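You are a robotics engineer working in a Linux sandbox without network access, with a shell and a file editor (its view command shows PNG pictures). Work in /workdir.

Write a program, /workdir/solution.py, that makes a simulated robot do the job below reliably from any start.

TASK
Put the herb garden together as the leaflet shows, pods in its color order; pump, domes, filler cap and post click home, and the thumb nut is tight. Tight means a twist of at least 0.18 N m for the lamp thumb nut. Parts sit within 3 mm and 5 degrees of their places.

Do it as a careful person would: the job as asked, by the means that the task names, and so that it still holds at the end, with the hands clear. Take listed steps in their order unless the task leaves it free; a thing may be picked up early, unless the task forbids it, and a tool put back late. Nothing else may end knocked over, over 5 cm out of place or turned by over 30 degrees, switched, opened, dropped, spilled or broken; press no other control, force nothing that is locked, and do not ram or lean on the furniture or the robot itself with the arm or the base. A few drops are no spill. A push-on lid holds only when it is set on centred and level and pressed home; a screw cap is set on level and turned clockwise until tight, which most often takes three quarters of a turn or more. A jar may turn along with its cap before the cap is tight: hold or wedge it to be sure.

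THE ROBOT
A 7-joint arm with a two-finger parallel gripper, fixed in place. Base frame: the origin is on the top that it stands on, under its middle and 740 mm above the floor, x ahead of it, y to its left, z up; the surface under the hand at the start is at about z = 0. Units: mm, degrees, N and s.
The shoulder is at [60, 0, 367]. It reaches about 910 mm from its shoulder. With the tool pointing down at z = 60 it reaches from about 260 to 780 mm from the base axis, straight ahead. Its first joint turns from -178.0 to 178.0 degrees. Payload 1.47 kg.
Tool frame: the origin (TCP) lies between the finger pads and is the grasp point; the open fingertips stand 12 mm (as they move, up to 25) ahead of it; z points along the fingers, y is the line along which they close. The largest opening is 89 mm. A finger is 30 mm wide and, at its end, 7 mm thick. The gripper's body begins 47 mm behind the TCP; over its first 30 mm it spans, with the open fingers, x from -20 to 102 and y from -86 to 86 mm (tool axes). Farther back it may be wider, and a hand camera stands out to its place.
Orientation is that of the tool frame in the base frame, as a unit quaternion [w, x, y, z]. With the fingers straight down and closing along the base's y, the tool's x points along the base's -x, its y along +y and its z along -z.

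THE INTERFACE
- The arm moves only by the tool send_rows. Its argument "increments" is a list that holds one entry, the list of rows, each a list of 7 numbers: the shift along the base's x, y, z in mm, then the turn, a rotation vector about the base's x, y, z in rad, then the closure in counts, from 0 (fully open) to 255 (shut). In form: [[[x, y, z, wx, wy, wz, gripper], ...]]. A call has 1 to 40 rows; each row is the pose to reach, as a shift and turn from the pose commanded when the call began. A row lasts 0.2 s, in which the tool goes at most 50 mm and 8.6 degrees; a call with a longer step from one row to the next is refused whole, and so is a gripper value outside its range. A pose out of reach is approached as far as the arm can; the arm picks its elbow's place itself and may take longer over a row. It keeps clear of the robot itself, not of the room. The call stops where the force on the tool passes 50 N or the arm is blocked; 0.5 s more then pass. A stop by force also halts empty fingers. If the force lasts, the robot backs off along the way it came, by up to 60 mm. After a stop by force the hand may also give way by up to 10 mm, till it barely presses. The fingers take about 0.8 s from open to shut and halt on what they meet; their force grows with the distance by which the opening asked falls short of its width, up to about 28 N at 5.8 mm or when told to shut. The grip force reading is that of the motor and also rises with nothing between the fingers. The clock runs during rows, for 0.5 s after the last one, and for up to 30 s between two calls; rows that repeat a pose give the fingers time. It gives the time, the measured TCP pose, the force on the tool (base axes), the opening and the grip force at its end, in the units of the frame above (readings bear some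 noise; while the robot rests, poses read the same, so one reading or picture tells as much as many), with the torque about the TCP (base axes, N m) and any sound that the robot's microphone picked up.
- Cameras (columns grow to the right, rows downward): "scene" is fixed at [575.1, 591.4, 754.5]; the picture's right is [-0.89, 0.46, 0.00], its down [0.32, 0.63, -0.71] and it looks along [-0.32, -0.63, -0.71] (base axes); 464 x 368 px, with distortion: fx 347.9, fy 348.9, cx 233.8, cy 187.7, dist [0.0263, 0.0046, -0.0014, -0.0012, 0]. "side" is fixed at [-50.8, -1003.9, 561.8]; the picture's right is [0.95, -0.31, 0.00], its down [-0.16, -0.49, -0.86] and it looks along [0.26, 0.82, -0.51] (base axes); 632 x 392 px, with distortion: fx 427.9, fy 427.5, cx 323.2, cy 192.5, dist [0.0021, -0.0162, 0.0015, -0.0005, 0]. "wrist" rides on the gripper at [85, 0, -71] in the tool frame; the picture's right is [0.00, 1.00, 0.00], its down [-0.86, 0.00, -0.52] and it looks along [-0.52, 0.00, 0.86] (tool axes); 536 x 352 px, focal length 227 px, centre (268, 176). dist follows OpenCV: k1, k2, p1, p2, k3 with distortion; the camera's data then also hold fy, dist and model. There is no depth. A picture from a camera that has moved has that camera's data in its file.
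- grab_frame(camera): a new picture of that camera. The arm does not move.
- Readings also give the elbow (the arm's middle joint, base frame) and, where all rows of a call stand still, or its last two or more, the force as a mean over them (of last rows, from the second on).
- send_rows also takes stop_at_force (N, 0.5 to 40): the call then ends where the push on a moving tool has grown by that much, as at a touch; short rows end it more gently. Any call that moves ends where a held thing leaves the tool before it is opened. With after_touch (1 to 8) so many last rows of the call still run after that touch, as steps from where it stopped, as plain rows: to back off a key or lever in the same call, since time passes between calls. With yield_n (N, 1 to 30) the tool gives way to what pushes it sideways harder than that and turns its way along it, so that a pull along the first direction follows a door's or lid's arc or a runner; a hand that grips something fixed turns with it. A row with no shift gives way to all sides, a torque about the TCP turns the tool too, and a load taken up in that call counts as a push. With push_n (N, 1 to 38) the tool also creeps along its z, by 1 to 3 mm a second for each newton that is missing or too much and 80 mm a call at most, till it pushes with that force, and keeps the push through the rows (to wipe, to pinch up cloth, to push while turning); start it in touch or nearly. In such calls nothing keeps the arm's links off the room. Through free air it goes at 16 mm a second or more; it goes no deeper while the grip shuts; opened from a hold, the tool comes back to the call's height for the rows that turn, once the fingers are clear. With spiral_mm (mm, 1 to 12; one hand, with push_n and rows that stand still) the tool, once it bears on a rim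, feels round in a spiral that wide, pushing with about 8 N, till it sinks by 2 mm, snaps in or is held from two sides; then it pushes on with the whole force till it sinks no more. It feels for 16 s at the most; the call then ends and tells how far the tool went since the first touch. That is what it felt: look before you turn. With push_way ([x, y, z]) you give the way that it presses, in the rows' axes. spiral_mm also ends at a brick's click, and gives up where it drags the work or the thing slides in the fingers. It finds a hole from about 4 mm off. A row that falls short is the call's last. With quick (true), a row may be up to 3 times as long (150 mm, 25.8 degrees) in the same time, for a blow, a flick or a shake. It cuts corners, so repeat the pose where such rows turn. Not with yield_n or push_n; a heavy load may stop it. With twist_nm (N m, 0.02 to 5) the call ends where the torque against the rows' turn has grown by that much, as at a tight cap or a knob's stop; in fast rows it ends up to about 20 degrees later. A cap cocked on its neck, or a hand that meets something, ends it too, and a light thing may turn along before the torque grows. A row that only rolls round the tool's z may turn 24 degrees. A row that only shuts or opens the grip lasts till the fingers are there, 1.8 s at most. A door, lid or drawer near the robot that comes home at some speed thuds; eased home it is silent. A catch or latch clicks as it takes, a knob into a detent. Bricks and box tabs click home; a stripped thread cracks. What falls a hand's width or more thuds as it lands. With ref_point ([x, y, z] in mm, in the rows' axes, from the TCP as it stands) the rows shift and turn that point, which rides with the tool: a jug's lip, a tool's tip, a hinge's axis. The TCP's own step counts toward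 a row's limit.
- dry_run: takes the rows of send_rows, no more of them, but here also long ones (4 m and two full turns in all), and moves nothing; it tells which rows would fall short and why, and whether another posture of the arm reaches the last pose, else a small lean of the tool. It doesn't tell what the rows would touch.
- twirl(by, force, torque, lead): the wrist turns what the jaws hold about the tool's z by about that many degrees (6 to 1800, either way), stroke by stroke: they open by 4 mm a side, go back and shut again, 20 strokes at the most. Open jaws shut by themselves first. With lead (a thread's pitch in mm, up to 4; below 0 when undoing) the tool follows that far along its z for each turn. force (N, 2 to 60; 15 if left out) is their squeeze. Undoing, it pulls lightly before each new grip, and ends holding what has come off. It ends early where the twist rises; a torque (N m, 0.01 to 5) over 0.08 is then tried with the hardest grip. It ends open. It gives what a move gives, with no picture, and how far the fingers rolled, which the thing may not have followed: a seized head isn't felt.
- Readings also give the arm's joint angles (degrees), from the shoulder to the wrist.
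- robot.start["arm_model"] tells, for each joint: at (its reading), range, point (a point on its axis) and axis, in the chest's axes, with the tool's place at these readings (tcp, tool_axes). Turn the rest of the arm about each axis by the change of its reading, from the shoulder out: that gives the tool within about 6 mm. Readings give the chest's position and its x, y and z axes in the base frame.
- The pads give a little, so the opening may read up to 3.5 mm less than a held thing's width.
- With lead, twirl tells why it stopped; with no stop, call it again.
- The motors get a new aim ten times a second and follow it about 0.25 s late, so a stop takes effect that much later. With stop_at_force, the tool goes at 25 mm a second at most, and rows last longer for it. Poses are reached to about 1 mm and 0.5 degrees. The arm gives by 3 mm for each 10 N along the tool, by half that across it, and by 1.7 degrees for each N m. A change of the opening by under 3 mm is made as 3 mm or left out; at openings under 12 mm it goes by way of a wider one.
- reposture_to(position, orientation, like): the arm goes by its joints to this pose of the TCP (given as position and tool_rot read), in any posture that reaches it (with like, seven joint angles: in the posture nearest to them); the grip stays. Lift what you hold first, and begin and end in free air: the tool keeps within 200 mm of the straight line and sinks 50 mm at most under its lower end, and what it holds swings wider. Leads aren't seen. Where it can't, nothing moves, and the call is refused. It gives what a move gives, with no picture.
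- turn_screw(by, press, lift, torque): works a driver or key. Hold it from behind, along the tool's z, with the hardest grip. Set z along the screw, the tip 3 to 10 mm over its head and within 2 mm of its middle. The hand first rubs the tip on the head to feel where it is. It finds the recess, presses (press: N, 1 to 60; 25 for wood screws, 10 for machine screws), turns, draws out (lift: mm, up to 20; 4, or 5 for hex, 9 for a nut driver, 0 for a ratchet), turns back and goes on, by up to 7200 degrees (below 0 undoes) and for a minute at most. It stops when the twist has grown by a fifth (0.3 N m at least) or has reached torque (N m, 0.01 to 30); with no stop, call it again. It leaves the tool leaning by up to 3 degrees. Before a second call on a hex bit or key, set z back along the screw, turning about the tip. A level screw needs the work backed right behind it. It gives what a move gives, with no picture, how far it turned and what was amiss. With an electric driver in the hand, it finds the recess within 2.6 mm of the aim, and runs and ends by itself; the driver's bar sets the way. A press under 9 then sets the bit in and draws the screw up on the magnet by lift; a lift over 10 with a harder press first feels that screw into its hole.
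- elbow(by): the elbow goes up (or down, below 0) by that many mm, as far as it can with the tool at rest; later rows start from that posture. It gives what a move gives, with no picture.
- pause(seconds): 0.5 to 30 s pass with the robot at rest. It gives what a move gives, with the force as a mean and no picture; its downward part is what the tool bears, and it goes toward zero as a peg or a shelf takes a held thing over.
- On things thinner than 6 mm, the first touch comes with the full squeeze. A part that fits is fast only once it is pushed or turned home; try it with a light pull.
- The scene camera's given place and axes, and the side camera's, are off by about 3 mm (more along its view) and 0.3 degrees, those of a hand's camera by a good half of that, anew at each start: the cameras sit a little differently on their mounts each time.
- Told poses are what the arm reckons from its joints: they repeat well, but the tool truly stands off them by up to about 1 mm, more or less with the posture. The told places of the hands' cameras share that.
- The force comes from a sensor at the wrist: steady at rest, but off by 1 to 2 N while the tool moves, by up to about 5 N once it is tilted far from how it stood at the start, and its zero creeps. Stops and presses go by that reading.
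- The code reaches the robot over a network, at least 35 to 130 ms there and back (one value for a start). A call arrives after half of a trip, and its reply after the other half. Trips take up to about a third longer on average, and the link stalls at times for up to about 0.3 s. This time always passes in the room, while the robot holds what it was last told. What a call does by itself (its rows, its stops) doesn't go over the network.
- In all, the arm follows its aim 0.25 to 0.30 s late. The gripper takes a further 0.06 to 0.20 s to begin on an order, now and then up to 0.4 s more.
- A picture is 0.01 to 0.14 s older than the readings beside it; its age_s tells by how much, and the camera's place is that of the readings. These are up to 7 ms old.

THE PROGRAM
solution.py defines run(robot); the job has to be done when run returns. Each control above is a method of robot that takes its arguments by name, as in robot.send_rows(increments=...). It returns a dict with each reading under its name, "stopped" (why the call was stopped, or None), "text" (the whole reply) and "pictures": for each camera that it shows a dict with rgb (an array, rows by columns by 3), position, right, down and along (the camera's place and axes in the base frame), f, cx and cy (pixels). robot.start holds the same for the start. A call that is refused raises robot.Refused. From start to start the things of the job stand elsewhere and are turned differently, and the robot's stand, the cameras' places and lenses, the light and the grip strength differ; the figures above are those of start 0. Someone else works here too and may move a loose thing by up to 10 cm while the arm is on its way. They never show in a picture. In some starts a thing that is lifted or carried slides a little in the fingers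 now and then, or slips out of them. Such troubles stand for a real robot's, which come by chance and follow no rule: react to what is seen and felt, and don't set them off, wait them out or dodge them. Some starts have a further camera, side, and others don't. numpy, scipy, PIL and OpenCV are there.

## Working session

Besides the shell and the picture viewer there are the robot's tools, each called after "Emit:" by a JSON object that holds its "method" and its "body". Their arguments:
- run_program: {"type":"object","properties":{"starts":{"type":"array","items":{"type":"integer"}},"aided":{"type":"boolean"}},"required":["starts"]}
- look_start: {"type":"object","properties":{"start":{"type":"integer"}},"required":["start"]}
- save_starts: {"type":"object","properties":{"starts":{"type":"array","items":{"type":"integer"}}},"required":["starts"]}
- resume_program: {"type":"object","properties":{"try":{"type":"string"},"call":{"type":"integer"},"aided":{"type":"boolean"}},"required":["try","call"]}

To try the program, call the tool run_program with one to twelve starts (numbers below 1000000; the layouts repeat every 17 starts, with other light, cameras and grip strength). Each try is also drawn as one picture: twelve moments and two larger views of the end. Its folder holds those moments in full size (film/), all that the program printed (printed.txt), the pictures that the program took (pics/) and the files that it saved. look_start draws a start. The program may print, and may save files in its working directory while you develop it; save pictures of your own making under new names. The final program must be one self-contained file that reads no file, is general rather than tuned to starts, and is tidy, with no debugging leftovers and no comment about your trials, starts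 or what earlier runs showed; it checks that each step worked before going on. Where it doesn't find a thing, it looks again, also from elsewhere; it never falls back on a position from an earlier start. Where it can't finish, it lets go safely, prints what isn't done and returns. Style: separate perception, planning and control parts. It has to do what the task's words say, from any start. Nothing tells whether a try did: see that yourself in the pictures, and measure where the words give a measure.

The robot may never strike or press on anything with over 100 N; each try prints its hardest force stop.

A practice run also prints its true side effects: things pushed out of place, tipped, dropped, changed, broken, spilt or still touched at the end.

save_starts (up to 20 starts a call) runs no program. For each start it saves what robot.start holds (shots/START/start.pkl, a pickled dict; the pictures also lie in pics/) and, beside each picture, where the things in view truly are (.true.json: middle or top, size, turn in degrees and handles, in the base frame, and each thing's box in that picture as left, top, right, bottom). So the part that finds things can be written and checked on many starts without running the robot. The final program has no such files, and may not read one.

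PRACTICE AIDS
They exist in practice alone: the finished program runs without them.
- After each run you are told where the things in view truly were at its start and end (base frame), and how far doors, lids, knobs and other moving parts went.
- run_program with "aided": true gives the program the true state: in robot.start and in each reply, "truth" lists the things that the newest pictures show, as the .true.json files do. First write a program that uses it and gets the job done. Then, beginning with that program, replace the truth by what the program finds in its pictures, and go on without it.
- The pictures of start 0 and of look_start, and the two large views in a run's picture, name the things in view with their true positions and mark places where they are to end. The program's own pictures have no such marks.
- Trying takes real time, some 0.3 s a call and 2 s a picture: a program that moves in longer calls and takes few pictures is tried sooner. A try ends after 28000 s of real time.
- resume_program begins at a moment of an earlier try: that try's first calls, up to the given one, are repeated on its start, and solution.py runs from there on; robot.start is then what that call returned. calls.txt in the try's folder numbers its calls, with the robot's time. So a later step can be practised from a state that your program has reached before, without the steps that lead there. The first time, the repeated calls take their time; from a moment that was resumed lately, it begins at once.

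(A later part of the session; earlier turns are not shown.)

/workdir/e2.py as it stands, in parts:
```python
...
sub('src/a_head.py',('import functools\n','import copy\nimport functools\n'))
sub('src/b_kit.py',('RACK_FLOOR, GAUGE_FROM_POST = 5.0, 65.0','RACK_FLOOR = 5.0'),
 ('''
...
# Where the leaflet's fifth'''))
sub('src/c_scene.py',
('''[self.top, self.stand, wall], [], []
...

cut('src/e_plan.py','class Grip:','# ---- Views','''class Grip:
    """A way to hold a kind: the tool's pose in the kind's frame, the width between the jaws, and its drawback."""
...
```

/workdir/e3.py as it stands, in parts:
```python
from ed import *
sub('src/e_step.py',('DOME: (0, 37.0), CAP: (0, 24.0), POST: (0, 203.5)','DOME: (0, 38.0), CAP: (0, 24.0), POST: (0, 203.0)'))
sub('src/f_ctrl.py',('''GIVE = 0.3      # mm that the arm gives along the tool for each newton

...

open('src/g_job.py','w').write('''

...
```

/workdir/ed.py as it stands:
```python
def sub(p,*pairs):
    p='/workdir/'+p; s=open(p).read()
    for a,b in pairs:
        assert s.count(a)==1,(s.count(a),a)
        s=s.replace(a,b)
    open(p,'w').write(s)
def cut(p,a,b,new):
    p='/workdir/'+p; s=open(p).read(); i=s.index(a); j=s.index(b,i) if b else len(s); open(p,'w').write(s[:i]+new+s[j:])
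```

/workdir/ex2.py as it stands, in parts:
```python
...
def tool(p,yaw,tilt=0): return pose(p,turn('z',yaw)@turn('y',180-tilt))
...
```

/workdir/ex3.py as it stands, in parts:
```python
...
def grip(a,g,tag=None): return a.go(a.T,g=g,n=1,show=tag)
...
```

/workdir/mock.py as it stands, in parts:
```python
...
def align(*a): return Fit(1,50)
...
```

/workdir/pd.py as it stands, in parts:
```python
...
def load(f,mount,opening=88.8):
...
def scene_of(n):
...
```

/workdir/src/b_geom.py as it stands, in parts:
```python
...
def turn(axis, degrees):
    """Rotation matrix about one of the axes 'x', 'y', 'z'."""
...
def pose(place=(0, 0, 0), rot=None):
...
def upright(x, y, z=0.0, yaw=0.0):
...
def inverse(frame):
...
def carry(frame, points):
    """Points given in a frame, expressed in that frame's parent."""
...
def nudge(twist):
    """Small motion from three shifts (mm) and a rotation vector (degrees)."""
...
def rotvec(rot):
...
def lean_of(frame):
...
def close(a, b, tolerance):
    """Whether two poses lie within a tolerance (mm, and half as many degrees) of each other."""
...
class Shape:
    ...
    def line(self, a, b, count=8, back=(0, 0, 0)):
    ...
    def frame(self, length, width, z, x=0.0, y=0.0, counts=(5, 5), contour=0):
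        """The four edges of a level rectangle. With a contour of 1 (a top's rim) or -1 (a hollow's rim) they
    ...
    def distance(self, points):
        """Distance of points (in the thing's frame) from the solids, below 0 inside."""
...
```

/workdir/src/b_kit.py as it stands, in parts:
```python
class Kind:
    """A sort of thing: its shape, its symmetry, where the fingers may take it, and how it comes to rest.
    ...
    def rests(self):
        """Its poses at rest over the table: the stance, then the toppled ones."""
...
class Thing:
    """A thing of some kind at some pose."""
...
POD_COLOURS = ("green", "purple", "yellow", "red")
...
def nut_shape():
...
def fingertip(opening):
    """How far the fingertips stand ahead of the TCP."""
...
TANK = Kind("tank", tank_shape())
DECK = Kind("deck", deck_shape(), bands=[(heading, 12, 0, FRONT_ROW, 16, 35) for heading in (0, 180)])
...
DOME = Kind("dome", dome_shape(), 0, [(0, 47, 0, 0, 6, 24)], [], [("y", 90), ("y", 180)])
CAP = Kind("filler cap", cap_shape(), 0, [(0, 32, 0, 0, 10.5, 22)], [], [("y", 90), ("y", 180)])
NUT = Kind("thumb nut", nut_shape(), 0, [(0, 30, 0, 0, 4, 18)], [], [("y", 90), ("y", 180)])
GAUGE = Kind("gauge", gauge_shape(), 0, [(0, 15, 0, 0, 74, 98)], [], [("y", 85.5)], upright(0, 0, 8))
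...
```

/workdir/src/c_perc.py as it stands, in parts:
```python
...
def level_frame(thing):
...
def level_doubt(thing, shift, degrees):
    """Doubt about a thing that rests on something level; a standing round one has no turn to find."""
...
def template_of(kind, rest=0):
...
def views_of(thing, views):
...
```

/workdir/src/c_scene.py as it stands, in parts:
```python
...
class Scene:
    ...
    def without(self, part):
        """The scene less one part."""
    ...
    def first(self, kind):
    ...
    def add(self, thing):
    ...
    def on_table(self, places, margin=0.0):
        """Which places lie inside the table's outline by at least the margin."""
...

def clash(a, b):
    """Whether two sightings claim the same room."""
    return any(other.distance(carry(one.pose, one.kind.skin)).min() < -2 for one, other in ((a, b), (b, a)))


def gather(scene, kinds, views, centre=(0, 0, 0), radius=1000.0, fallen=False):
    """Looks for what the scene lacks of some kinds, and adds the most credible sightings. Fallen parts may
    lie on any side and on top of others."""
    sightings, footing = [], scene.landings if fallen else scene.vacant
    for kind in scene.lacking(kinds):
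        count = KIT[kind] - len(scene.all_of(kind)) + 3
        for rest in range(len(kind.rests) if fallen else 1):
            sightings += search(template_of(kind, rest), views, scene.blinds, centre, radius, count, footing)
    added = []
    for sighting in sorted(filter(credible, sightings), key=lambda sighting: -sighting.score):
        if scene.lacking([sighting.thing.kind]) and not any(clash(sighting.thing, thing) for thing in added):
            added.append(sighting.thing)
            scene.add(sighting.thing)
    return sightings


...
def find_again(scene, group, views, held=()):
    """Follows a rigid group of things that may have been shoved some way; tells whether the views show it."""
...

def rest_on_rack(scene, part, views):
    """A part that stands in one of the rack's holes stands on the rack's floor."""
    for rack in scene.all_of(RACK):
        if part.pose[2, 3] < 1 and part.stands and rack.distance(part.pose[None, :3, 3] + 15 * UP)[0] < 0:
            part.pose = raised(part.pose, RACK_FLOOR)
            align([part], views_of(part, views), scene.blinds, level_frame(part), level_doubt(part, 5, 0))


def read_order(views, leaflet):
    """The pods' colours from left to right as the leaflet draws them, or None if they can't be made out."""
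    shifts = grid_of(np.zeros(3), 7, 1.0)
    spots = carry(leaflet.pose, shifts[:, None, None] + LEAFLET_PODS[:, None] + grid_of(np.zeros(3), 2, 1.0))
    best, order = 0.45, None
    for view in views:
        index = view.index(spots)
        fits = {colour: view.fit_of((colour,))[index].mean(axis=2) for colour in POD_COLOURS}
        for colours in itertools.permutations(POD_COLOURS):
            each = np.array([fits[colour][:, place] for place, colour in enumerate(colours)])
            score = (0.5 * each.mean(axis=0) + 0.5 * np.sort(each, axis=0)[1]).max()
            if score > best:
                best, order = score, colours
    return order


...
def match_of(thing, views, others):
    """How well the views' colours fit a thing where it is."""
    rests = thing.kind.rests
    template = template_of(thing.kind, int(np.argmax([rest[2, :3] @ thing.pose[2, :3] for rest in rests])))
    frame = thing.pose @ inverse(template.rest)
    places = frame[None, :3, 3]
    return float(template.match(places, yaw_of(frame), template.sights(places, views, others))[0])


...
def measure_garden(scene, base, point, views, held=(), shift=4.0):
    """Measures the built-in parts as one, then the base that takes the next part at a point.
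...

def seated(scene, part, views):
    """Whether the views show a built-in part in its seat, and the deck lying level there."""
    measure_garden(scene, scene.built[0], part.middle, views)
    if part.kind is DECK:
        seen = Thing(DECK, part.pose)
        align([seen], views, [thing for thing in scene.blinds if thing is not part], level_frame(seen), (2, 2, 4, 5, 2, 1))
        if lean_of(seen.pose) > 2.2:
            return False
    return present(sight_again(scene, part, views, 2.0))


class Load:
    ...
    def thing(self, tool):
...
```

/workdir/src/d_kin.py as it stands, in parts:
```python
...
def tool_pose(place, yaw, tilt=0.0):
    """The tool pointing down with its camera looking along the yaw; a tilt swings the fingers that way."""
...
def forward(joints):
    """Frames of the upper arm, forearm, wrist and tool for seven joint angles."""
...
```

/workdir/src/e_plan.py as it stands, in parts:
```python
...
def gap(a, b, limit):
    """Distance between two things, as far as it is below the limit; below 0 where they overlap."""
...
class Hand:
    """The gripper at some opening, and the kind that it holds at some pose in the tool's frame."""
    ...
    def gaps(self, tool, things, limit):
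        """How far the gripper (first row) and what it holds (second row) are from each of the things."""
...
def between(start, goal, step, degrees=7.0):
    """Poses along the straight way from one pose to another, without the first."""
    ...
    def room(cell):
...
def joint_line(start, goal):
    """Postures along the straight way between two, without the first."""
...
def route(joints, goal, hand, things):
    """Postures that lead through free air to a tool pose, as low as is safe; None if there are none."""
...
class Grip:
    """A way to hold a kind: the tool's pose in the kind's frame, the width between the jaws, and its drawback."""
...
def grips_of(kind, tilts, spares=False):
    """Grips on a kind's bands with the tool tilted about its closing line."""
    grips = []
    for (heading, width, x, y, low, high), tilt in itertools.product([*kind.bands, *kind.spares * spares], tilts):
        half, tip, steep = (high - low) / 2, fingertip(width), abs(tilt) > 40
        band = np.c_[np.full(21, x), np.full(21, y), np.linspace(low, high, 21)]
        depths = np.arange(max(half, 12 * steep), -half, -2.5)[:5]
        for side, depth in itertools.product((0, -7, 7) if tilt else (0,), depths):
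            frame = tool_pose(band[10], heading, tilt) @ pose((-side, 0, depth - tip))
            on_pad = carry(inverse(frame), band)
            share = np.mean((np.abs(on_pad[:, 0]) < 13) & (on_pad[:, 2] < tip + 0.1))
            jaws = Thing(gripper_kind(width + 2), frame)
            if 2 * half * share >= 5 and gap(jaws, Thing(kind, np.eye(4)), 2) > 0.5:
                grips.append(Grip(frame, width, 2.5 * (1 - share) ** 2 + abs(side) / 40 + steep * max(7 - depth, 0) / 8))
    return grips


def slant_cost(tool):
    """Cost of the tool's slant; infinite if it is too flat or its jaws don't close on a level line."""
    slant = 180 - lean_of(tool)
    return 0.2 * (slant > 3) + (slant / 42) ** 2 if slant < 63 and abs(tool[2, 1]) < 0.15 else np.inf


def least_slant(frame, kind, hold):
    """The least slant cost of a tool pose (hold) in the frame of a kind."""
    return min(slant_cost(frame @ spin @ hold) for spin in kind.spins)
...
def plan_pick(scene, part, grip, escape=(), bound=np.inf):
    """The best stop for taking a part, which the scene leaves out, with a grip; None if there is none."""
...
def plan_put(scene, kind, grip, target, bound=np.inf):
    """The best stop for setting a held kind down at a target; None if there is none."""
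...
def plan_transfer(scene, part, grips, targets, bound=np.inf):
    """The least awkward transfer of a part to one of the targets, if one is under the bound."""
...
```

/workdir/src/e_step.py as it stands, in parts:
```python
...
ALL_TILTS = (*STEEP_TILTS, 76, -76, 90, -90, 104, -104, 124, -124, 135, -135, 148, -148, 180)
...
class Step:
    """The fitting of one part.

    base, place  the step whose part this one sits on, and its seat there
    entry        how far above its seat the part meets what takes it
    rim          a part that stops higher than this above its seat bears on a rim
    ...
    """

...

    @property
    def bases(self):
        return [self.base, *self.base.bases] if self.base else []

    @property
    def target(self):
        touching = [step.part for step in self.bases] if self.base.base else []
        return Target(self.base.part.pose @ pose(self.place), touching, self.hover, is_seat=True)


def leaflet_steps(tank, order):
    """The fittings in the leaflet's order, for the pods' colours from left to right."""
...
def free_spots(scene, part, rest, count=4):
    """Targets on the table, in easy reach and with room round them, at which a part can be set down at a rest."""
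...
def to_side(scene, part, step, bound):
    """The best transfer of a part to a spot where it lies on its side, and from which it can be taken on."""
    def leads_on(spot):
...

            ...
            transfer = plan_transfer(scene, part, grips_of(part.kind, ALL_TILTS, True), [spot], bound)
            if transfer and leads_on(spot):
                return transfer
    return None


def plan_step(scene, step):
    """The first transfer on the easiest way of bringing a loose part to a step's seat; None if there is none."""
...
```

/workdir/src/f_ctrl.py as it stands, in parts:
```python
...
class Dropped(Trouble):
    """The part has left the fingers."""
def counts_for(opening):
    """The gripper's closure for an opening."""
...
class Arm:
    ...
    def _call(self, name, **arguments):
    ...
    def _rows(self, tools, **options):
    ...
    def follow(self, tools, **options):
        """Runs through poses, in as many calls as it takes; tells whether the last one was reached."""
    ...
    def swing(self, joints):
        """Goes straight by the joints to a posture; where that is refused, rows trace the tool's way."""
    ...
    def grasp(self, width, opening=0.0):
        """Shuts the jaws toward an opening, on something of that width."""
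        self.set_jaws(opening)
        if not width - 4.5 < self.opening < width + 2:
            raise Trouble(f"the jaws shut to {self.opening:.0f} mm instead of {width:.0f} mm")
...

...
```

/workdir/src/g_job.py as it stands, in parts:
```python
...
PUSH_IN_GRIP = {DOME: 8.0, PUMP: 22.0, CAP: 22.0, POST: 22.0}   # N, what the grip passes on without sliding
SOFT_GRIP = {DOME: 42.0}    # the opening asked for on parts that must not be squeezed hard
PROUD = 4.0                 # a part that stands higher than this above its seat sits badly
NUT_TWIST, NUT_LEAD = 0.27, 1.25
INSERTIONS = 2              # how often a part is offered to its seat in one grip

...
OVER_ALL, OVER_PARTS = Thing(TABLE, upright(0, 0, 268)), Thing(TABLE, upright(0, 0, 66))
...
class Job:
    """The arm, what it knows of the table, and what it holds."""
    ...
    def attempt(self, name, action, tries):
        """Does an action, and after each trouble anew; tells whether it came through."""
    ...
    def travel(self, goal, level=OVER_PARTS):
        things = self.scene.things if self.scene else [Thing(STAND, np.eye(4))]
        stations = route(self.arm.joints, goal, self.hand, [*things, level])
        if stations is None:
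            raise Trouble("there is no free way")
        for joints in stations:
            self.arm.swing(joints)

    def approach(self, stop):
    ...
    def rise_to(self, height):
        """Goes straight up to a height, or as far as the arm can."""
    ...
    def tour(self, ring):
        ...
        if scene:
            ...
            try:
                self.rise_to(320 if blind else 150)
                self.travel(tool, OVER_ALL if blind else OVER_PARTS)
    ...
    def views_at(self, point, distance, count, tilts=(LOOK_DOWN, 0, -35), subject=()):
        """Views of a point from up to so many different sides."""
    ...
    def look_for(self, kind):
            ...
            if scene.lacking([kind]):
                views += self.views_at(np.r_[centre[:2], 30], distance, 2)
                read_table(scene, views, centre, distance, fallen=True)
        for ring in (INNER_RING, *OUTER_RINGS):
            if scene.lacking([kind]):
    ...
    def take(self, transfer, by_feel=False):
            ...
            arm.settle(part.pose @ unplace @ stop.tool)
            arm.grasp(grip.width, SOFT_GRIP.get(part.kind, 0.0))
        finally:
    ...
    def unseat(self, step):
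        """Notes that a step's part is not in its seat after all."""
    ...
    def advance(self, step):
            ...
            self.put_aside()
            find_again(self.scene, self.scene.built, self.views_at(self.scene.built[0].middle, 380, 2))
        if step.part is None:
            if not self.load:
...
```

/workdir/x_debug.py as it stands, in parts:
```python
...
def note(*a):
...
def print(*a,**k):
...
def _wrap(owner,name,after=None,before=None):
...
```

```bash
cd /workdir && cat > t9.py <<'E'
exec(open('/workdir/pd.py').read())
sc=scene_of(9); steps=leaflet_steps(sc.first(TANK),POD_COLOURS)
for s in steps[:15]:
    sc.loose.remove(next(p for p in sc.loose if p.kind is s.kind)); s.part=Thing(s.kind,s.target.pose); sc.built.append(s.part)
step=steps[15]; cap=sc.first(CAP); cap.pose=upright(184,-471)@CAP.rests[2]
G=[g for g in grips_of(CAP,ALL_TILTS,True) if 180-lean_of(g.frame)>120]
spot=free_spots(sc,cap,CAP.rests[1],2)[0]
rest=sc.without(cap)
for g in G:
    t=cap.pose@g.frame; u=min((spot.pose@s@g.frame for s in CAP.spins),key=slant_cost)
    print(round(180-lean_of(g.frame)),np.round(g.frame[:3,3]),'db%.1f'%g.drawback,[round(Hand(o).gaps(x,[sc.top],9)[0,0],1) for x in (t,u) for o in (g.width,g.wide)],round(slant_cost(u),1),bool(plan_pick(rest,cap,g)),bool(plan_put(rest,CAP,g,spot)))
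E
python3 t9.py | awk 'NR%2==1' | head -50
```

```text
124 [-10.   0.   9.] db0.0 [np.float64(-3.0), np.float64(-3.0), np.float64(-2.3), np.float64(-1.0)] 0.9 False False
124 [-15.   0.   6.] db0.0 [np.float64(-3.0), np.float64(-3.0), np.float64(1.8), np.float64(3.2)] 0.9 False False
124 [-19.   0.   4.] db0.7 [np.float64(-3.0), np.float64(-3.0), np.float64(6.0), np.float64(7.3)] 0.9 False False
124 [-9.  0.  2.] db0.2 [np.float64(-3.0), np.float64(-3.0), np.float64(-3.0), np.float64(-2.8)] 0.9 False False
124 [-13.   0.  -1.] db0.5 [np.float64(-1.4), np.float64(-0.5), np.float64(-0.0), np.float64(1.3)] 0.9 False False
124 [-14.   0.  15.] db0.2 [np.float64(-3.0), np.float64(-3.0), np.float64(1.6), np.float64(2.9)] 0.9 False False
124 [-18.   0.  12.] db0.2 [np.float64(-3.0), np.float64(-3.0), np.float64(5.7), np.float64(7.1)] 0.9 False False
124 [-23.   0.   9.] db0.9 [np.float64(-3.0), np.float64(-3.0), np.int64(9), np.int64(9)] 0.9 False False
124 [12.  0.  8.] db0.0 [np.float64(-3.0), np.float64(-3.0), np.float64(-0.3), np.float64(1.1)] 0.9 False False
124 [17.  0.  5.] db0.3 [np.float64(-3.0), np.float64(-3.0), np.float64(3.9), np.float64(5.2)] 0.9 False True
124 [14.  0. 15.] db0.2 [np.float64(-3.0), np.float64(-3.0), np.float64(1.6), np.float64(2.9)] 0.9 False True
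124 [18.  0. 12.] db0.2 [np.float64(-3.0), np.float64(-3.0), np.float64(5.7), np.float64(7.1)] 0.9 False True
124 [23.  0.  9.] db0.9 [np.float64(-3.0), np.float64(-3.0), np.int64(9), np.int64(9)] 0.9 False True
124 [9. 0. 2.] db0.2 [np.float64(-3.0), np.float64(-3.0), np.float64(-3.0), np.float64(-2.8)] 0.9 False False
124 [13.  0. -1.] db0.5 [np.float64(-3.0), np.float64(-3.0), np.float64(-0.0), np.float64(1.3)] 0.9 False False
135 [-9.  0.  7.] db0.0 [np.float64(-3.0), np.float64(-3.0), np.float64(-3.0), np.float64(-3.0)] 1.3 False False
135 [-12.   0.   4.] db0.0 [np.float64(-3.0), np.float64(-3.0), np.float64(-3.0), np.float64(-3.0)] 1.3 False False
135 [-16.   0.   0.] db0.8 [np.float64(-3.0), np.float64(-3.0), np.float64(-3.0), np.float64(-3.0)] 1.3 False False
135 [-6.  0.  1.] db0.2 [np.float64(-3.0), np.float64(-3.0), np.float64(-3.0), np.float64(-3.0)] 1.3 False False
135 [-9.  0. -3.] db0.5 [np.float64(-1.1), np.float64(0.1), np.float64(-3.0), np.float64(-3.0)] 1.3 False False
135 [-14.   0.  12.] db0.2 [np.float64(-3.0), np.float64(-3.0), np.float64(-3.0), np.float64(-3.0)] 1.3 False False
135 [-17.   0.   9.] db0.2 [np.float64(-3.0), np.float64(-3.0), np.float64(-3.0), np.float64(-3.0)] 1.3 False False
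135 [-21.   0.   5.] db0.9 [np.float64(-3.0), np.float64(-3.0), np.float64(0.1), np.float64(0.1)] 1.3 False False
135 [11.  0.  6.] db0.0 [np.float64(-3.0), np.float64(-3.0), np.float64(-1.3), np.float64(-0.2)] 1.3 False False
135 [14.  0.  2.] db0.3 [np.float64(-3.0), np.float64(-3.0), np.float64(2.2), np.float64(3.4)] 1.3 False True
135 [14.  0. 12.] db0.2 [np.float64(-3.0), np.float64(-3.0), np.float64(1.9), np.float64(3.0)] 1.3 False True
135 [17.  0.  9.] db0.2 [np.float64(-3.0), np.float64(-3.0), np.float64(5.4), np.float64(6.6)] 1.3 False True
135 [21.  0.  5.] db0.9 [np.float64(-3.0), np.float64(-3.0), np.float64(8.9), np.int64(9)] 1.3 False True
135 [6. 0. 1.] db0.2 [np.float64(-3.0), np.float64(-3.0), np.float64(-3.0), np.float64(-3.0)] 1.3 False False
135 [ 9.  0. -3.] db0.5 [np.float64(-3.0), np.float64(-3.0), np.float64(-2.7), np.float64(-1.6)] 1.3 False False
148 [-7.  0.  6.] db0.0 [np.float64(-3.0), np.float64(-3.0), np.float64(-3.0), np.float64(-3.0)] 2.1 False False
148 [-9.  0.  1.] db0.0 [np.float64(-3.0), np.float64(-3.0), np.float64(-3.0), np.float64(-3.0)] 2.1 False False
148 [-12.   0.  -3.] db0.8 [np.float64(-1.9), np.float64(-0.5), np.float64(-3.0), np.float64(-3.0)] 2.1 False False
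148 [-2.  0. -0.] db0.2 [np.float64(-3.0), np.float64(-3.0), np.float64(-3.0), np.float64(-3.0)] 2.1 False False
148 [-5.  0. -4.] db0.5 [np.float64(-0.3), np.float64(1.1), np.float64(-3.0), np.float64(-3.0)] 2.1 False False
148 [-13.   0.   9.] db0.2 [np.float64(-3.0), np.float64(-3.0), np.float64(-3.0), np.float64(-3.0)] 2.1 False False
148 [-15.   0.   5.] db0.2 [np.float64(-3.0), np.float64(-3.0), np.float64(-3.0), np.float64(-3.0)] 2.1 False False
148 [-18.   0.   1.] db1.0 [np.float64(-3.0), np.float64(-3.0), np.float64(-3.0), np.float64(-3.0)] 2.1 False False
148 [8. 0. 3.] db0.0 [np.float64(-3.0), np.float64(-3.0), np.float64(-1.8), np.float64(-0.9)] 2.1 False False
148 [11.  0. -1.] db0.3 [np.float64(-3.0), np.float64(-2.6), np.float64(0.9), np.float64(1.8)] 2.1 False False
148 [13.  0.  9.] db0.2 [np.float64(-3.0), np.float64(-3.0), np.float64(2.9), np.float64(3.7)] 2.1 False False
148 [15.  0.  5.] db0.2 [np.float64(-3.0), np.float64(-3.0), np.float64(5.5), np.float64(6.4)] 2.1 False False
148 [18.  0.  1.] db1.0 [np.float64(-3.0), np.float64(-3.0), np.float64(8.2), np.int64(9)] 2.1 False False
148 [ 2.  0. -0.] db0.2 [np.float64(-3.0), np.float64(-3.0), np.float64(-3.0), np.float64(-3.0)] 2.1 False False
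148 [ 5.  0. -4.] db0.5 [np.float64(-0.3), np.float64(1.1), np.float64(-3.0), np.float64(-3.0)] 2.1 False False
180 [0. 0. 4.] db0.0 [np.float64(-3.0), np.float64(-2.6), np.float64(-3.0), np.float64(-3.0)] inf False False
180 [ 0.  0. -1.] db0.0 [np.float64(0.8), np.float64(2.4), np.float64(-3.0), np.float64(-3.0)] inf True False
180 [ 0.  0. -6.] db0.9 [np.float64(5.8), np.float64(7.4), np.float64(-3.0), np.float64(-3.0)] inf True False
180 [7. 0. 1.] db0.2 [np.float64(-1.8), np.float64(-0.1), np.float64(-3.0), np.float64(-3.0)] inf False False
180 [ 7.  0. -4.] db0.5 [np.float64(3.2), np.float64(4.9), np.float64(-3.0), np.float64(-3.0)] inf True False
```

```bash
cd /workdir && python3 - <<'E'
from ed import *
sub('src/b_kit.py',('''[(0, 32, 0, 0, 10.5, 22)], [], [("y", 90), ("y", 180)])''','''[(0, 32, 0, 0, 10.5, 22)], [(0, 32, 0, 0, 8.8, 15)], [("y", 90), ("y", 180)])'''),
('''NUT = Kind("thumb nut", nut_shape(), 0, [(0, 30, 0, 0, 4, 18)], [], [("y", 90), ("y", 180)])''',
'''NUT = Kind("thumb nut", nut_shape(), 0, [(0, 30, 0, 0, 4, 18)], [(0, 30, 0, 0, 1, 10), (0, 30, 0, 0, 11, 19)],
           [("y", 90), ("y", 180)])'''))
E
cat > p2.py <<'E'
exec(open('/workdir/pd.py').read())
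n=int(sys.argv[1]); rng=np.random.default_rng(n)
sc=scene_of(n); steps=leaflet_steps(sc.first(TANK),POD_COLOURS); seen=set()
for s in steps:
    part=next(p for p in sc.loose if p.kind is s.kind); key=s.kind.name.split()[-1]
    if key not in seen:
        seen.add(key); others=[p for p in sc.loose if p.kind is s.kind and p is not part]
        for r,rest in list(enumerate(s.kind.rests))[1:]:
            for k in range(2):
                rs=sc.without(part); rs.loose=[p for p in rs.loose if p not in others]
                while True:
                    u=rng.random(); c=part.middle*u+s.target.pose[:3,3]*(1-u)+rng.normal(0,50,3); c[2]=0
                    t=Thing(s.kind,upright(*c,rng.random()*360)@rest)
                    if sc.on_table(c[None],30)[0] and min(gap(t,o,5) for o in rs.blinds)>1: break
                rs.loose.append(t); out=[]; t0=time.time()
                for _ in range(4):
                    tr=plan_step(rs,s)
                    if tr is None: out.append('NONE gap %.0f'%min(gap(t,o,60) for o in rs.without(t).blinds)); break
                    out.append('%.1f/%d'%(tr.strain,round(180-lean_of(tr.grip.frame))))
                    if tr.target.is_seat: break
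                    t.pose=tr.target.pose
                print(n,s.kind.name,r,np.round(c[:2]),out,'%.0fs'%(time.time()-t0),flush=True)
    sc.loose.remove(part); s.part=Thing(s.kind,s.target.pose); sc.built.append(s.part)
E
(python3 p2.py 9 > /tmp/p2_9.txt 2>&1 &) ; (python3 p2.py 1 > /tmp/p2_1.txt 2>&1 &) ; sleep 5; cat src/b_geom.py | grep -n "^def \|^class \|    def " | cut -c1-120
```

```text
9:def turn(axis, degrees):
18:def pose(place=(0, 0, 0), rot=None):
26:def upright(x, y, z=0.0, yaw=0.0):
30:def inverse(frame):
34:def carry(frame, points):
39:def shifted(frame, by):
43:def raised(frame, height):
47:def nudge(twist):
52:def rotvec(rot):
56:def yaw_of(frame):
60:def lean_of(frame):
64:def wrap(angle, period=360.0):
68:def unit(vectors):
72:def apart(a, b):
77:def close(a, b, tolerance):
83:def span(low, high, step):
88:class Shape:
91:    def __init__(self):
102:    def painted(self, paint):
107:    def box(self, length, width, z0, z1, x=0.0, y=0.0):
111:    def cone(self, r0, z0, r1, z1, x=0.0, y=0.0, limb=0):
117:    def fillet(self, radius, z, rounding):
121:    def bore(self, radius, z, x=0.0, y=0.0):
125:    def edge(self, points, tangents, back=(0, 0, 0)):
131:    def line(self, a, b, count=8, back=(0, 0, 0)):
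136:    def frame(self, length, width, z, x=0.0, y=0.0, counts=(5, 5), contour=0):
145:    def corners(self, length, width, z0, z1, x=0.0, y=0.0, count=4):
151:    def ring(self, radius, z, x=0.0, y=0.0, count=32):
156:    def outline(self, eye):
183:    def skin(self, step):
201:    def hides(self, points, eye, grow=-0.3):
224:    def distance(self, points):
234:    def bounds(self):
```

```bash
cd /workdir && python3 - <<'E'
from ed import *
sub('src/g_job.py',('''        stations = route(self.arm.joints, goal, self.hand, [*things, level])
        if stations is None:
''','''        stations = route(self.arm.joints, goal, self.hand, [*things, level])
        if stations is None and self.arm.tool[2, 3] < HIGH_UP - 20:
            self.rise_to(HIGH_UP)
            stations = route(self.arm.joints, goal, self.hand, [*things, level])
        if stations is None:
'''),
("self.rise_to(320 if blind else 150)","self.rise_to(HIGH_UP if blind else 150)"),
("INSERTIONS = 2 ","HIGH_UP = 320.0             # a height at which the open hand is over everything\nINSERTIONS = 2 "),
('''                views += self.views_at(np.r_[centre[:2], 30], distance, 2)
''','''                views += self.views_at(np.r_[centre[:2], 30], distance, 2)
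                locate_garden(scene, scene.built[0].middle, views)
'''),
("            find_again(self.scene, self.scene.built, self.views_at(self.scene.built[0].middle, 380, 2))\n",
"            middle = self.scene.built[0].middle\n            locate_garden(self.scene, middle, self.views_at(middle, 380, 2))\n"))
sub('src/c_scene.py',('''def clash(a, b):
    """Whether two sightings claim the same room."""
    return any(other.distance(carry(one.pose, one.kind.skin)).min() < -2 for one, other in ((a, b), (b, a)))
''','''def nearness(a, b):
    """Distance between two things; below 0 where they claim the same room."""
    return min(other.distance(carry(one.pose, one.kind.skin)).min() for one, other in ((a, b), (b, a)))
'''),
("not any(clash(sighting.thing, thing) for thing in added)","all(nearness(sighting.thing, thing) > -2 for thing in added)"),
('''def read_order(views''','''def find_lean(scene, part, views):
    """A fallen part that touches something other than the table may lie askew on it."""
    others, middle, views = scene.without(part).blinds, level_frame(part), views_of(part, views)
    if min(nearness(part, thing) for thing in others) > 5:
        return
    best, level = align([part], views, others, middle, level_doubt(part, 2, 2)).support + 0.04, part.pose
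    for heading in range(0, 360, 45):
        askew = Thing(part.kind, middle @ nudge((0, 0, 5, *(12 * turn("z", heading)[:, 0]))) @ inverse(middle) @ level)
        support = align([askew], views, others, level_frame(askew), (3, 3, 4, 6, 6, 4)).support
        if support > best:
            best, part.pose = support, askew.pose


def read_order(views'''),
('''            rest_on_rack(scene, part, views)
''','''            rest_on_rack(scene, part, views)
            if fallen:
                find_lean(scene, part, views)
'''),
('''def seated(scene''','''def locate_garden(scene, point, views):
    """Measures the garden near a point, and seeks it round about if it is not where it was."""
    if not measure_garden(scene, scene.built[0], point, views):
        find_again(scene, scene.built, views)


def seated(scene'''),
("    measure_garden(scene, scene.built[0], part.middle, views)\n    if part.kind is DECK","    locate_garden(scene, part.middle, views)\n    if part.kind is DECK"))
sub('src/f_ctrl.py',("width - 4.5 < self.opening < width + 2:","width - 4.5 < self.opening < width + 3.5:"))
E
for f in runs/02[0-6]*/log.txt; do awk -v f=$f '/grasp/{g=$2; if($1!="[")g=substr($1,2)} /plan /{p=$0; sub(/.*plan /,"",p); sub(/ \(.*/,"",p)} /left the fingers/{t=$2; if($1!="[")t=substr($1,2); print f, p, t-g}' $f; done; cat /tmp/p2_9.txt /tmp/p2_1.txt
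```

```text
runs/021_start32/log.txt pump 2
runs/021_start32/log.txt dome 1 6
runs/021_start32/log.txt dome 4 12
runs/022_start37/log.txt yellow pod 1
runs/022_start41/log.txt dome 3 2
runs/026_start34/log.txt pump 10
runs/026_start43/log.txt purple pod 6
9 pump 1 [  34. -661.] ['3.3/56', '0.6/0'] 4s
9 pump 1 [  42. -579.] ['0.5/90', '3.5/56', '0.6/0'] 7s
9 pump 2 [ 104. -461.] ['2.2/90', '3.3/45', '0.6/0'] 9s
9 pump 2 [  49. -471.] ['5.2/56', '0.6/0'] 3s
9 pump 3 [  61. -636.] ['1.9/135', '3.4/56', '0.6/0'] 9s
9 pump 3 [  89. -434.] ['2.5/135', '5.1/45', '0.6/0'] 13s
9 basket 1 [ 255. -357.] ['NONE gap 2'] 10s
1 pump 1 [ 608. -335.] ['0.9/90', '3.5/56', '0.4/0'] 13s
1 pump 1 [ 510. -203.] ['0.9/76', '3.4/56', '0.4/0'] 13s
1 pump 2 [ 565. -309.] ['1.6/90', '3.7/45', '0.4/0'] 11s
1 pump 2 [ 654. -383.] ['0.8/104', '3.4/45', '0.4/0'] 13s
```

```bash
cd /workdir && python3 - <<'E'
from ed import *
sub('src/e_plan.py',('''                grips.append(Grip(frame, width, 2.5 * (1 - share) ** 2 + abs(side) / 40 + steep * max(7 - depth, 0) / 8))
    return grips
''','''                grips.append(Grip(frame, width, 2.5 * (1 - share) ** 2 + abs(side) / 40 + steep * max(7 - depth, 0) / 8))
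    return grips + end_grips(kind) * spares


def end_grips(kind):
    """Grips from end to end on a short round kind, for when it has rolled up against something."""
    length, grips = round(kind.high[2] - kind.low[2]), []
    for heading, side, depth in itertools.product((0, 180), (0, -7, 7), (7, 2)) if kind.period == 0 and length < 70 else ():
        frame = pose(kind.middle, turn("x", 90)) @ tool_pose((0, 0, 0), heading) @ pose((side, 0, depth - fingertip(length)))
        grips.append(Grip(frame, length, 2 + abs(side) / 20 + (7 - depth) / 10))
    return grips
'''),
('''    """Cost of the tool's slant; infinite if it is too flat or its jaws don't close on a level line."""
    slant = 180 - lean_of(tool)
    return 0.2 * (slant > 3) + (slant / 42) ** 2 if slant < 63 and abs(tool[2, 1]) < 0.15 else np.inf''',
'''    """Cost of the tool's slant; infinite if it is too flat or its jaws don't close on a nearly level line."""
    slant, cant = 180 - lean_of(tool), abs(tool[2, 1])
    return 0.2 * (slant > 3) + (slant / 42) ** 2 + 15 * cant ** 2 if slant < 63 and cant < 0.27 else np.inf'''))
sub('src/g_job.py',("SOFT_GRIP = {DOME: 42.0}    # the opening asked for on parts that must not be squeezed hard","DOME_SQUEEZE = 5.0          # by how much the jaws shut on a dome, which must not be squeezed hard"),
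("arm.grasp(grip.width, SOFT_GRIP.get(part.kind, 0.0))","arm.grasp(grip.width, grip.width - DOME_SQUEEZE if part.kind is DOME else 0.0)"))
E
cat > x_fault.py <<'E'
# practice only: lets parts fall in mid-carry
_RNG=[None]; _DROP=set(); _SKIP=('basket 3','basket 4','dome 3','dome 4')
_app=Job.approach
def _approach(self,stop):
    arm=self.arm
    if self.load and _DROP:
        _DROP.clear(); u=_RNG[0].random()
        st=route(arm.joints,stop.way_in[-1],self.hand,[*self.scene.things,OVER_PARTS])
        if st:
            tools=[forward(q)[3] for a,b in zip([arm.joints,*st],st) for q in joint_line(a,b)]
            n=int(u*len(tools))+1; passed=np.cumsum([len(joint_line(a,b)) for a,b in zip([arm.joints,*st],st)])
            k=int((passed<max(n-8,0)).sum())
            for q in st[:k]: arm.swing(q)
            rest=[arm.tool]+tools[(passed[k-1] if k else 0):n]
            rest=[t for a,b in zip(rest,rest[1:]) for t in between(a,b,45,8)] or [arm.tool]
            if len(rest)>6: arm.follow(rest[:-6]); rest=rest[-6:]
            w,c=arm.held_width,arm.closure; arm.held_width=None; back=arm.tool[:3,:3].T; rest[:1]=between(arm.tool,rest[0],48,8.4)
            rows=[[*(t[:3,3]-arm.tool[:3,3]),*rotvec(t[:3,:3]@back),counts_for(w+12) if i>=len(rest)-3 else c] for i,t in enumerate(rest)]
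            arm._call('send_rows',increments=[np.array(rows).tolist()]); note('FAULT',self.load.kind.name,np.round(arm.tool[:3,3]),'u%.1f'%u)
            arm.closure=counts_for(w+12); arm._rows([arm.tool]); raise Dropped('the part has left the fingers')
    return _app(self,stop)
Job.approach=_approach
def _tp(r,b,self):
    k=_CUR[0]; key={'green pod':'basil','purple pod':'chive','yellow pod':'dill','red pod':'thyme'}.get(k.name,k.name.split()[-1]) if k else '?'
    for t in _TRUTH[0] or ():
        if key in t['name'] and (t.get('tilt',0)>4): note('    truth pic',_N[0],t['name'],t['centre'],'tilt',t.get('tilt'),'yaw',t['yaw'])
_CUR=[None]; _wrap(Arm,'picture',_tp)
def _run(robot):
    job=Job(robot); _RNG[0]=np.random.default_rng(int(abs(robot.start['pictures']['wrist']['rgb'].astype(int).sum())))
    job.attempt('survey',job.survey,3); res=[]
    for step in job.steps:
        if step.name in _SKIP or any(b.part is None for b in step.bases): continue
        if step.kind not in _NODROP: _DROP.add(1)
        _CUR[0]=step.kind; t0=_N[1]
        ok=job.attempt(step.name,functools.partial(job.advance,step),6); note('RESULT',step.name,ok,round(_N[1]-t0))
        if not ok:
            res.append(step.name); job.attempt('standing down',job.stand_down,3); job.lost_at=None
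            if step.part: job.unseat(step); job.lost_at=None
    _print('failed:',res)
_NODROP=(DECK,)
def print(*a,**k): note('PRINT',*a)
E
cat build.py; cat /tmp/p2_9.txt /tmp/p2_1.txt
```

```text
import sys,glob
parts=[f for f in sorted(glob.glob('/workdir/src/*.py')) if not (len(sys.argv)>1 and '/g_' in f and 'nojob' in sys.argv)]
s=''.join(open(f).read() for f in parts)
for a in sys.argv[1:]:
    if a.endswith('.py'): s+='\n\n'+open(a).read()
open('/workdir/solution.py','w').write(s); print(len(s.split('\n')),'lines')
9 pump 1 [  34. -661.] ['3.3/56', '0.6/0'] 4s
9 pump 1 [  42. -579.] ['0.5/90', '3.5/56', '0.6/0'] 7s
9 pump 2 [ 104. -461.] ['2.2/90', '3.3/45', '0.6/0'] 9s
9 pump 2 [  49. -471.] ['5.2/56', '0.6/0'] 3s
9 pump 3 [  61. -636.] ['1.9/135', '3.4/56', '0.6/0'] 9s
9 pump 3 [  89. -434.] ['2.5/135', '5.1/45', '0.6/0'] 13s
9 basket 1 [ 255. -357.] ['NONE gap 2'] 10s
9 basket 1 [ -71. -179.] ['NONE gap 2'] 8s
9 basket 2 [ 241. -292.] ['4.6/135', '3.1/32', '0.1/0'] 12s
9 basket 2 [ 295. -278.] ['5.8/135', '4.8/32', '0.1/0'] 10s
9 green pod 1 [ 175. -448.] ['2.7/45', '0.1/0'] 2s
9 green pod 1 [ 151. -402.] ['2.6/45', '0.1/0'] 2s
9 green pod 2 [ 190. -395.] ['5.9/124', '2.9/45', '0.1/0'] 38s
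1 pump 1 [ 608. -335.] ['0.9/90', '3.5/56', '0.4/0'] 13s
1 pump 1 [ 510. -203.] ['0.9/76', '3.4/56', '0.4/0'] 13s
1 pump 2 [ 565. -309.] ['1.6/90', '3.7/45', '0.4/0'] 11s
1 pump 2 [ 654. -383.] ['0.8/104', '3.4/45', '0.4/0'] 13s
1 pump 3 [ 492. -291.] ['6.9/135', '3.5/56', '0.4/0'] 10s
1 pump 3 [ 526. -207.] ['NONE gap 30'] 16s
1 basket 1 [339. -69.] ['3.5/22'] 2s
1 basket 1 [ 571. -191.] ['2.3/76', '3.2/32', '0.2/0'] 5s
1 basket 2 [ 498. -185.] ['4.1/135', '3.1/32'] 8s
1 basket 2 [ 527. -189.] ['4.2/135', '3.0/22'] 4s
1 green pod 1 [ 876. -208.] ['NONE gap 60'] 8s
1 green pod 1 [755. -56.] ['NONE gap 32'] 12s
```

```bash
cd /workdir && pkill -f p2.py; python3 - <<'E'
from ed import *
sub('src/b_kit.py',('''    def distance(self, points):
        return self.kind''','''    @property
    def rest(self):
        """The number of its kind's rest that is nearest to how it lies."""
        return int(np.argmax([max((rest @ spin)[2, :3] @ self.pose[2, :3] for spin in self.kind.spins)
                              for rest in self.kind.rests]))

    def distance(self, points):
        return self.kind'''))
sub('src/c_scene.py',('''    rests = thing.kind.rests
    template = template_of(thing.kind, int(np.argmax([rest[2, :3] @ thing.pose[2, :3] for rest in rests])))
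''','''    template = template_of(thing.kind, thing.rest)
'''))
sub('src/e_step.py',('''    """The best transfer of a part to a spot where it lies on its side, and from which it can be taken on."""''',
'''    """The best transfer of a part to a spot where it lies on its side and from which it can be taken on; or else to
    the middle of the arm's reach, as it lies."""'''),
('''            if transfer and leads_on(spot):
                return transfer
    return None
''','''            if transfer and leads_on(spot):
                return transfer
    spots = [] if part.stands else free_spots(scene, part, part.kind.rests[part.rest], 2)
    spots = [spot for spot in spots if not close(spot.pose, part.pose, 60)]
    return plan_transfer(scene, part, grips_of(part.kind, ALL_TILTS, True), spots, bound)
'''))
E
sed -n 72,82p src/b_geom.py; python3 mock.py 3 drop:basket:1 drop:filler_cap:2 | tail; python3 build.py x_debug.py x_fault.py
```

```text
def apart(a, b):
    """Level distance between two poses."""
    return float(np.linalg.norm(a[:2, 3] - b[:2, 3]))


def close(a, b, tolerance):
    """Whether two poses lie within a tolerance (mm, and half as many degrees) of each other."""
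    error = inverse(a) @ b
    return max(np.linalg.norm(error[:3, 3]), 2 * np.degrees(np.linalg.norm(rotvec(error[:3, :3])))) < tolerance


basket 1: the part has left the fingers
filler cap: the part has left the fingers
The herb garden is put together.
2645 lines
```

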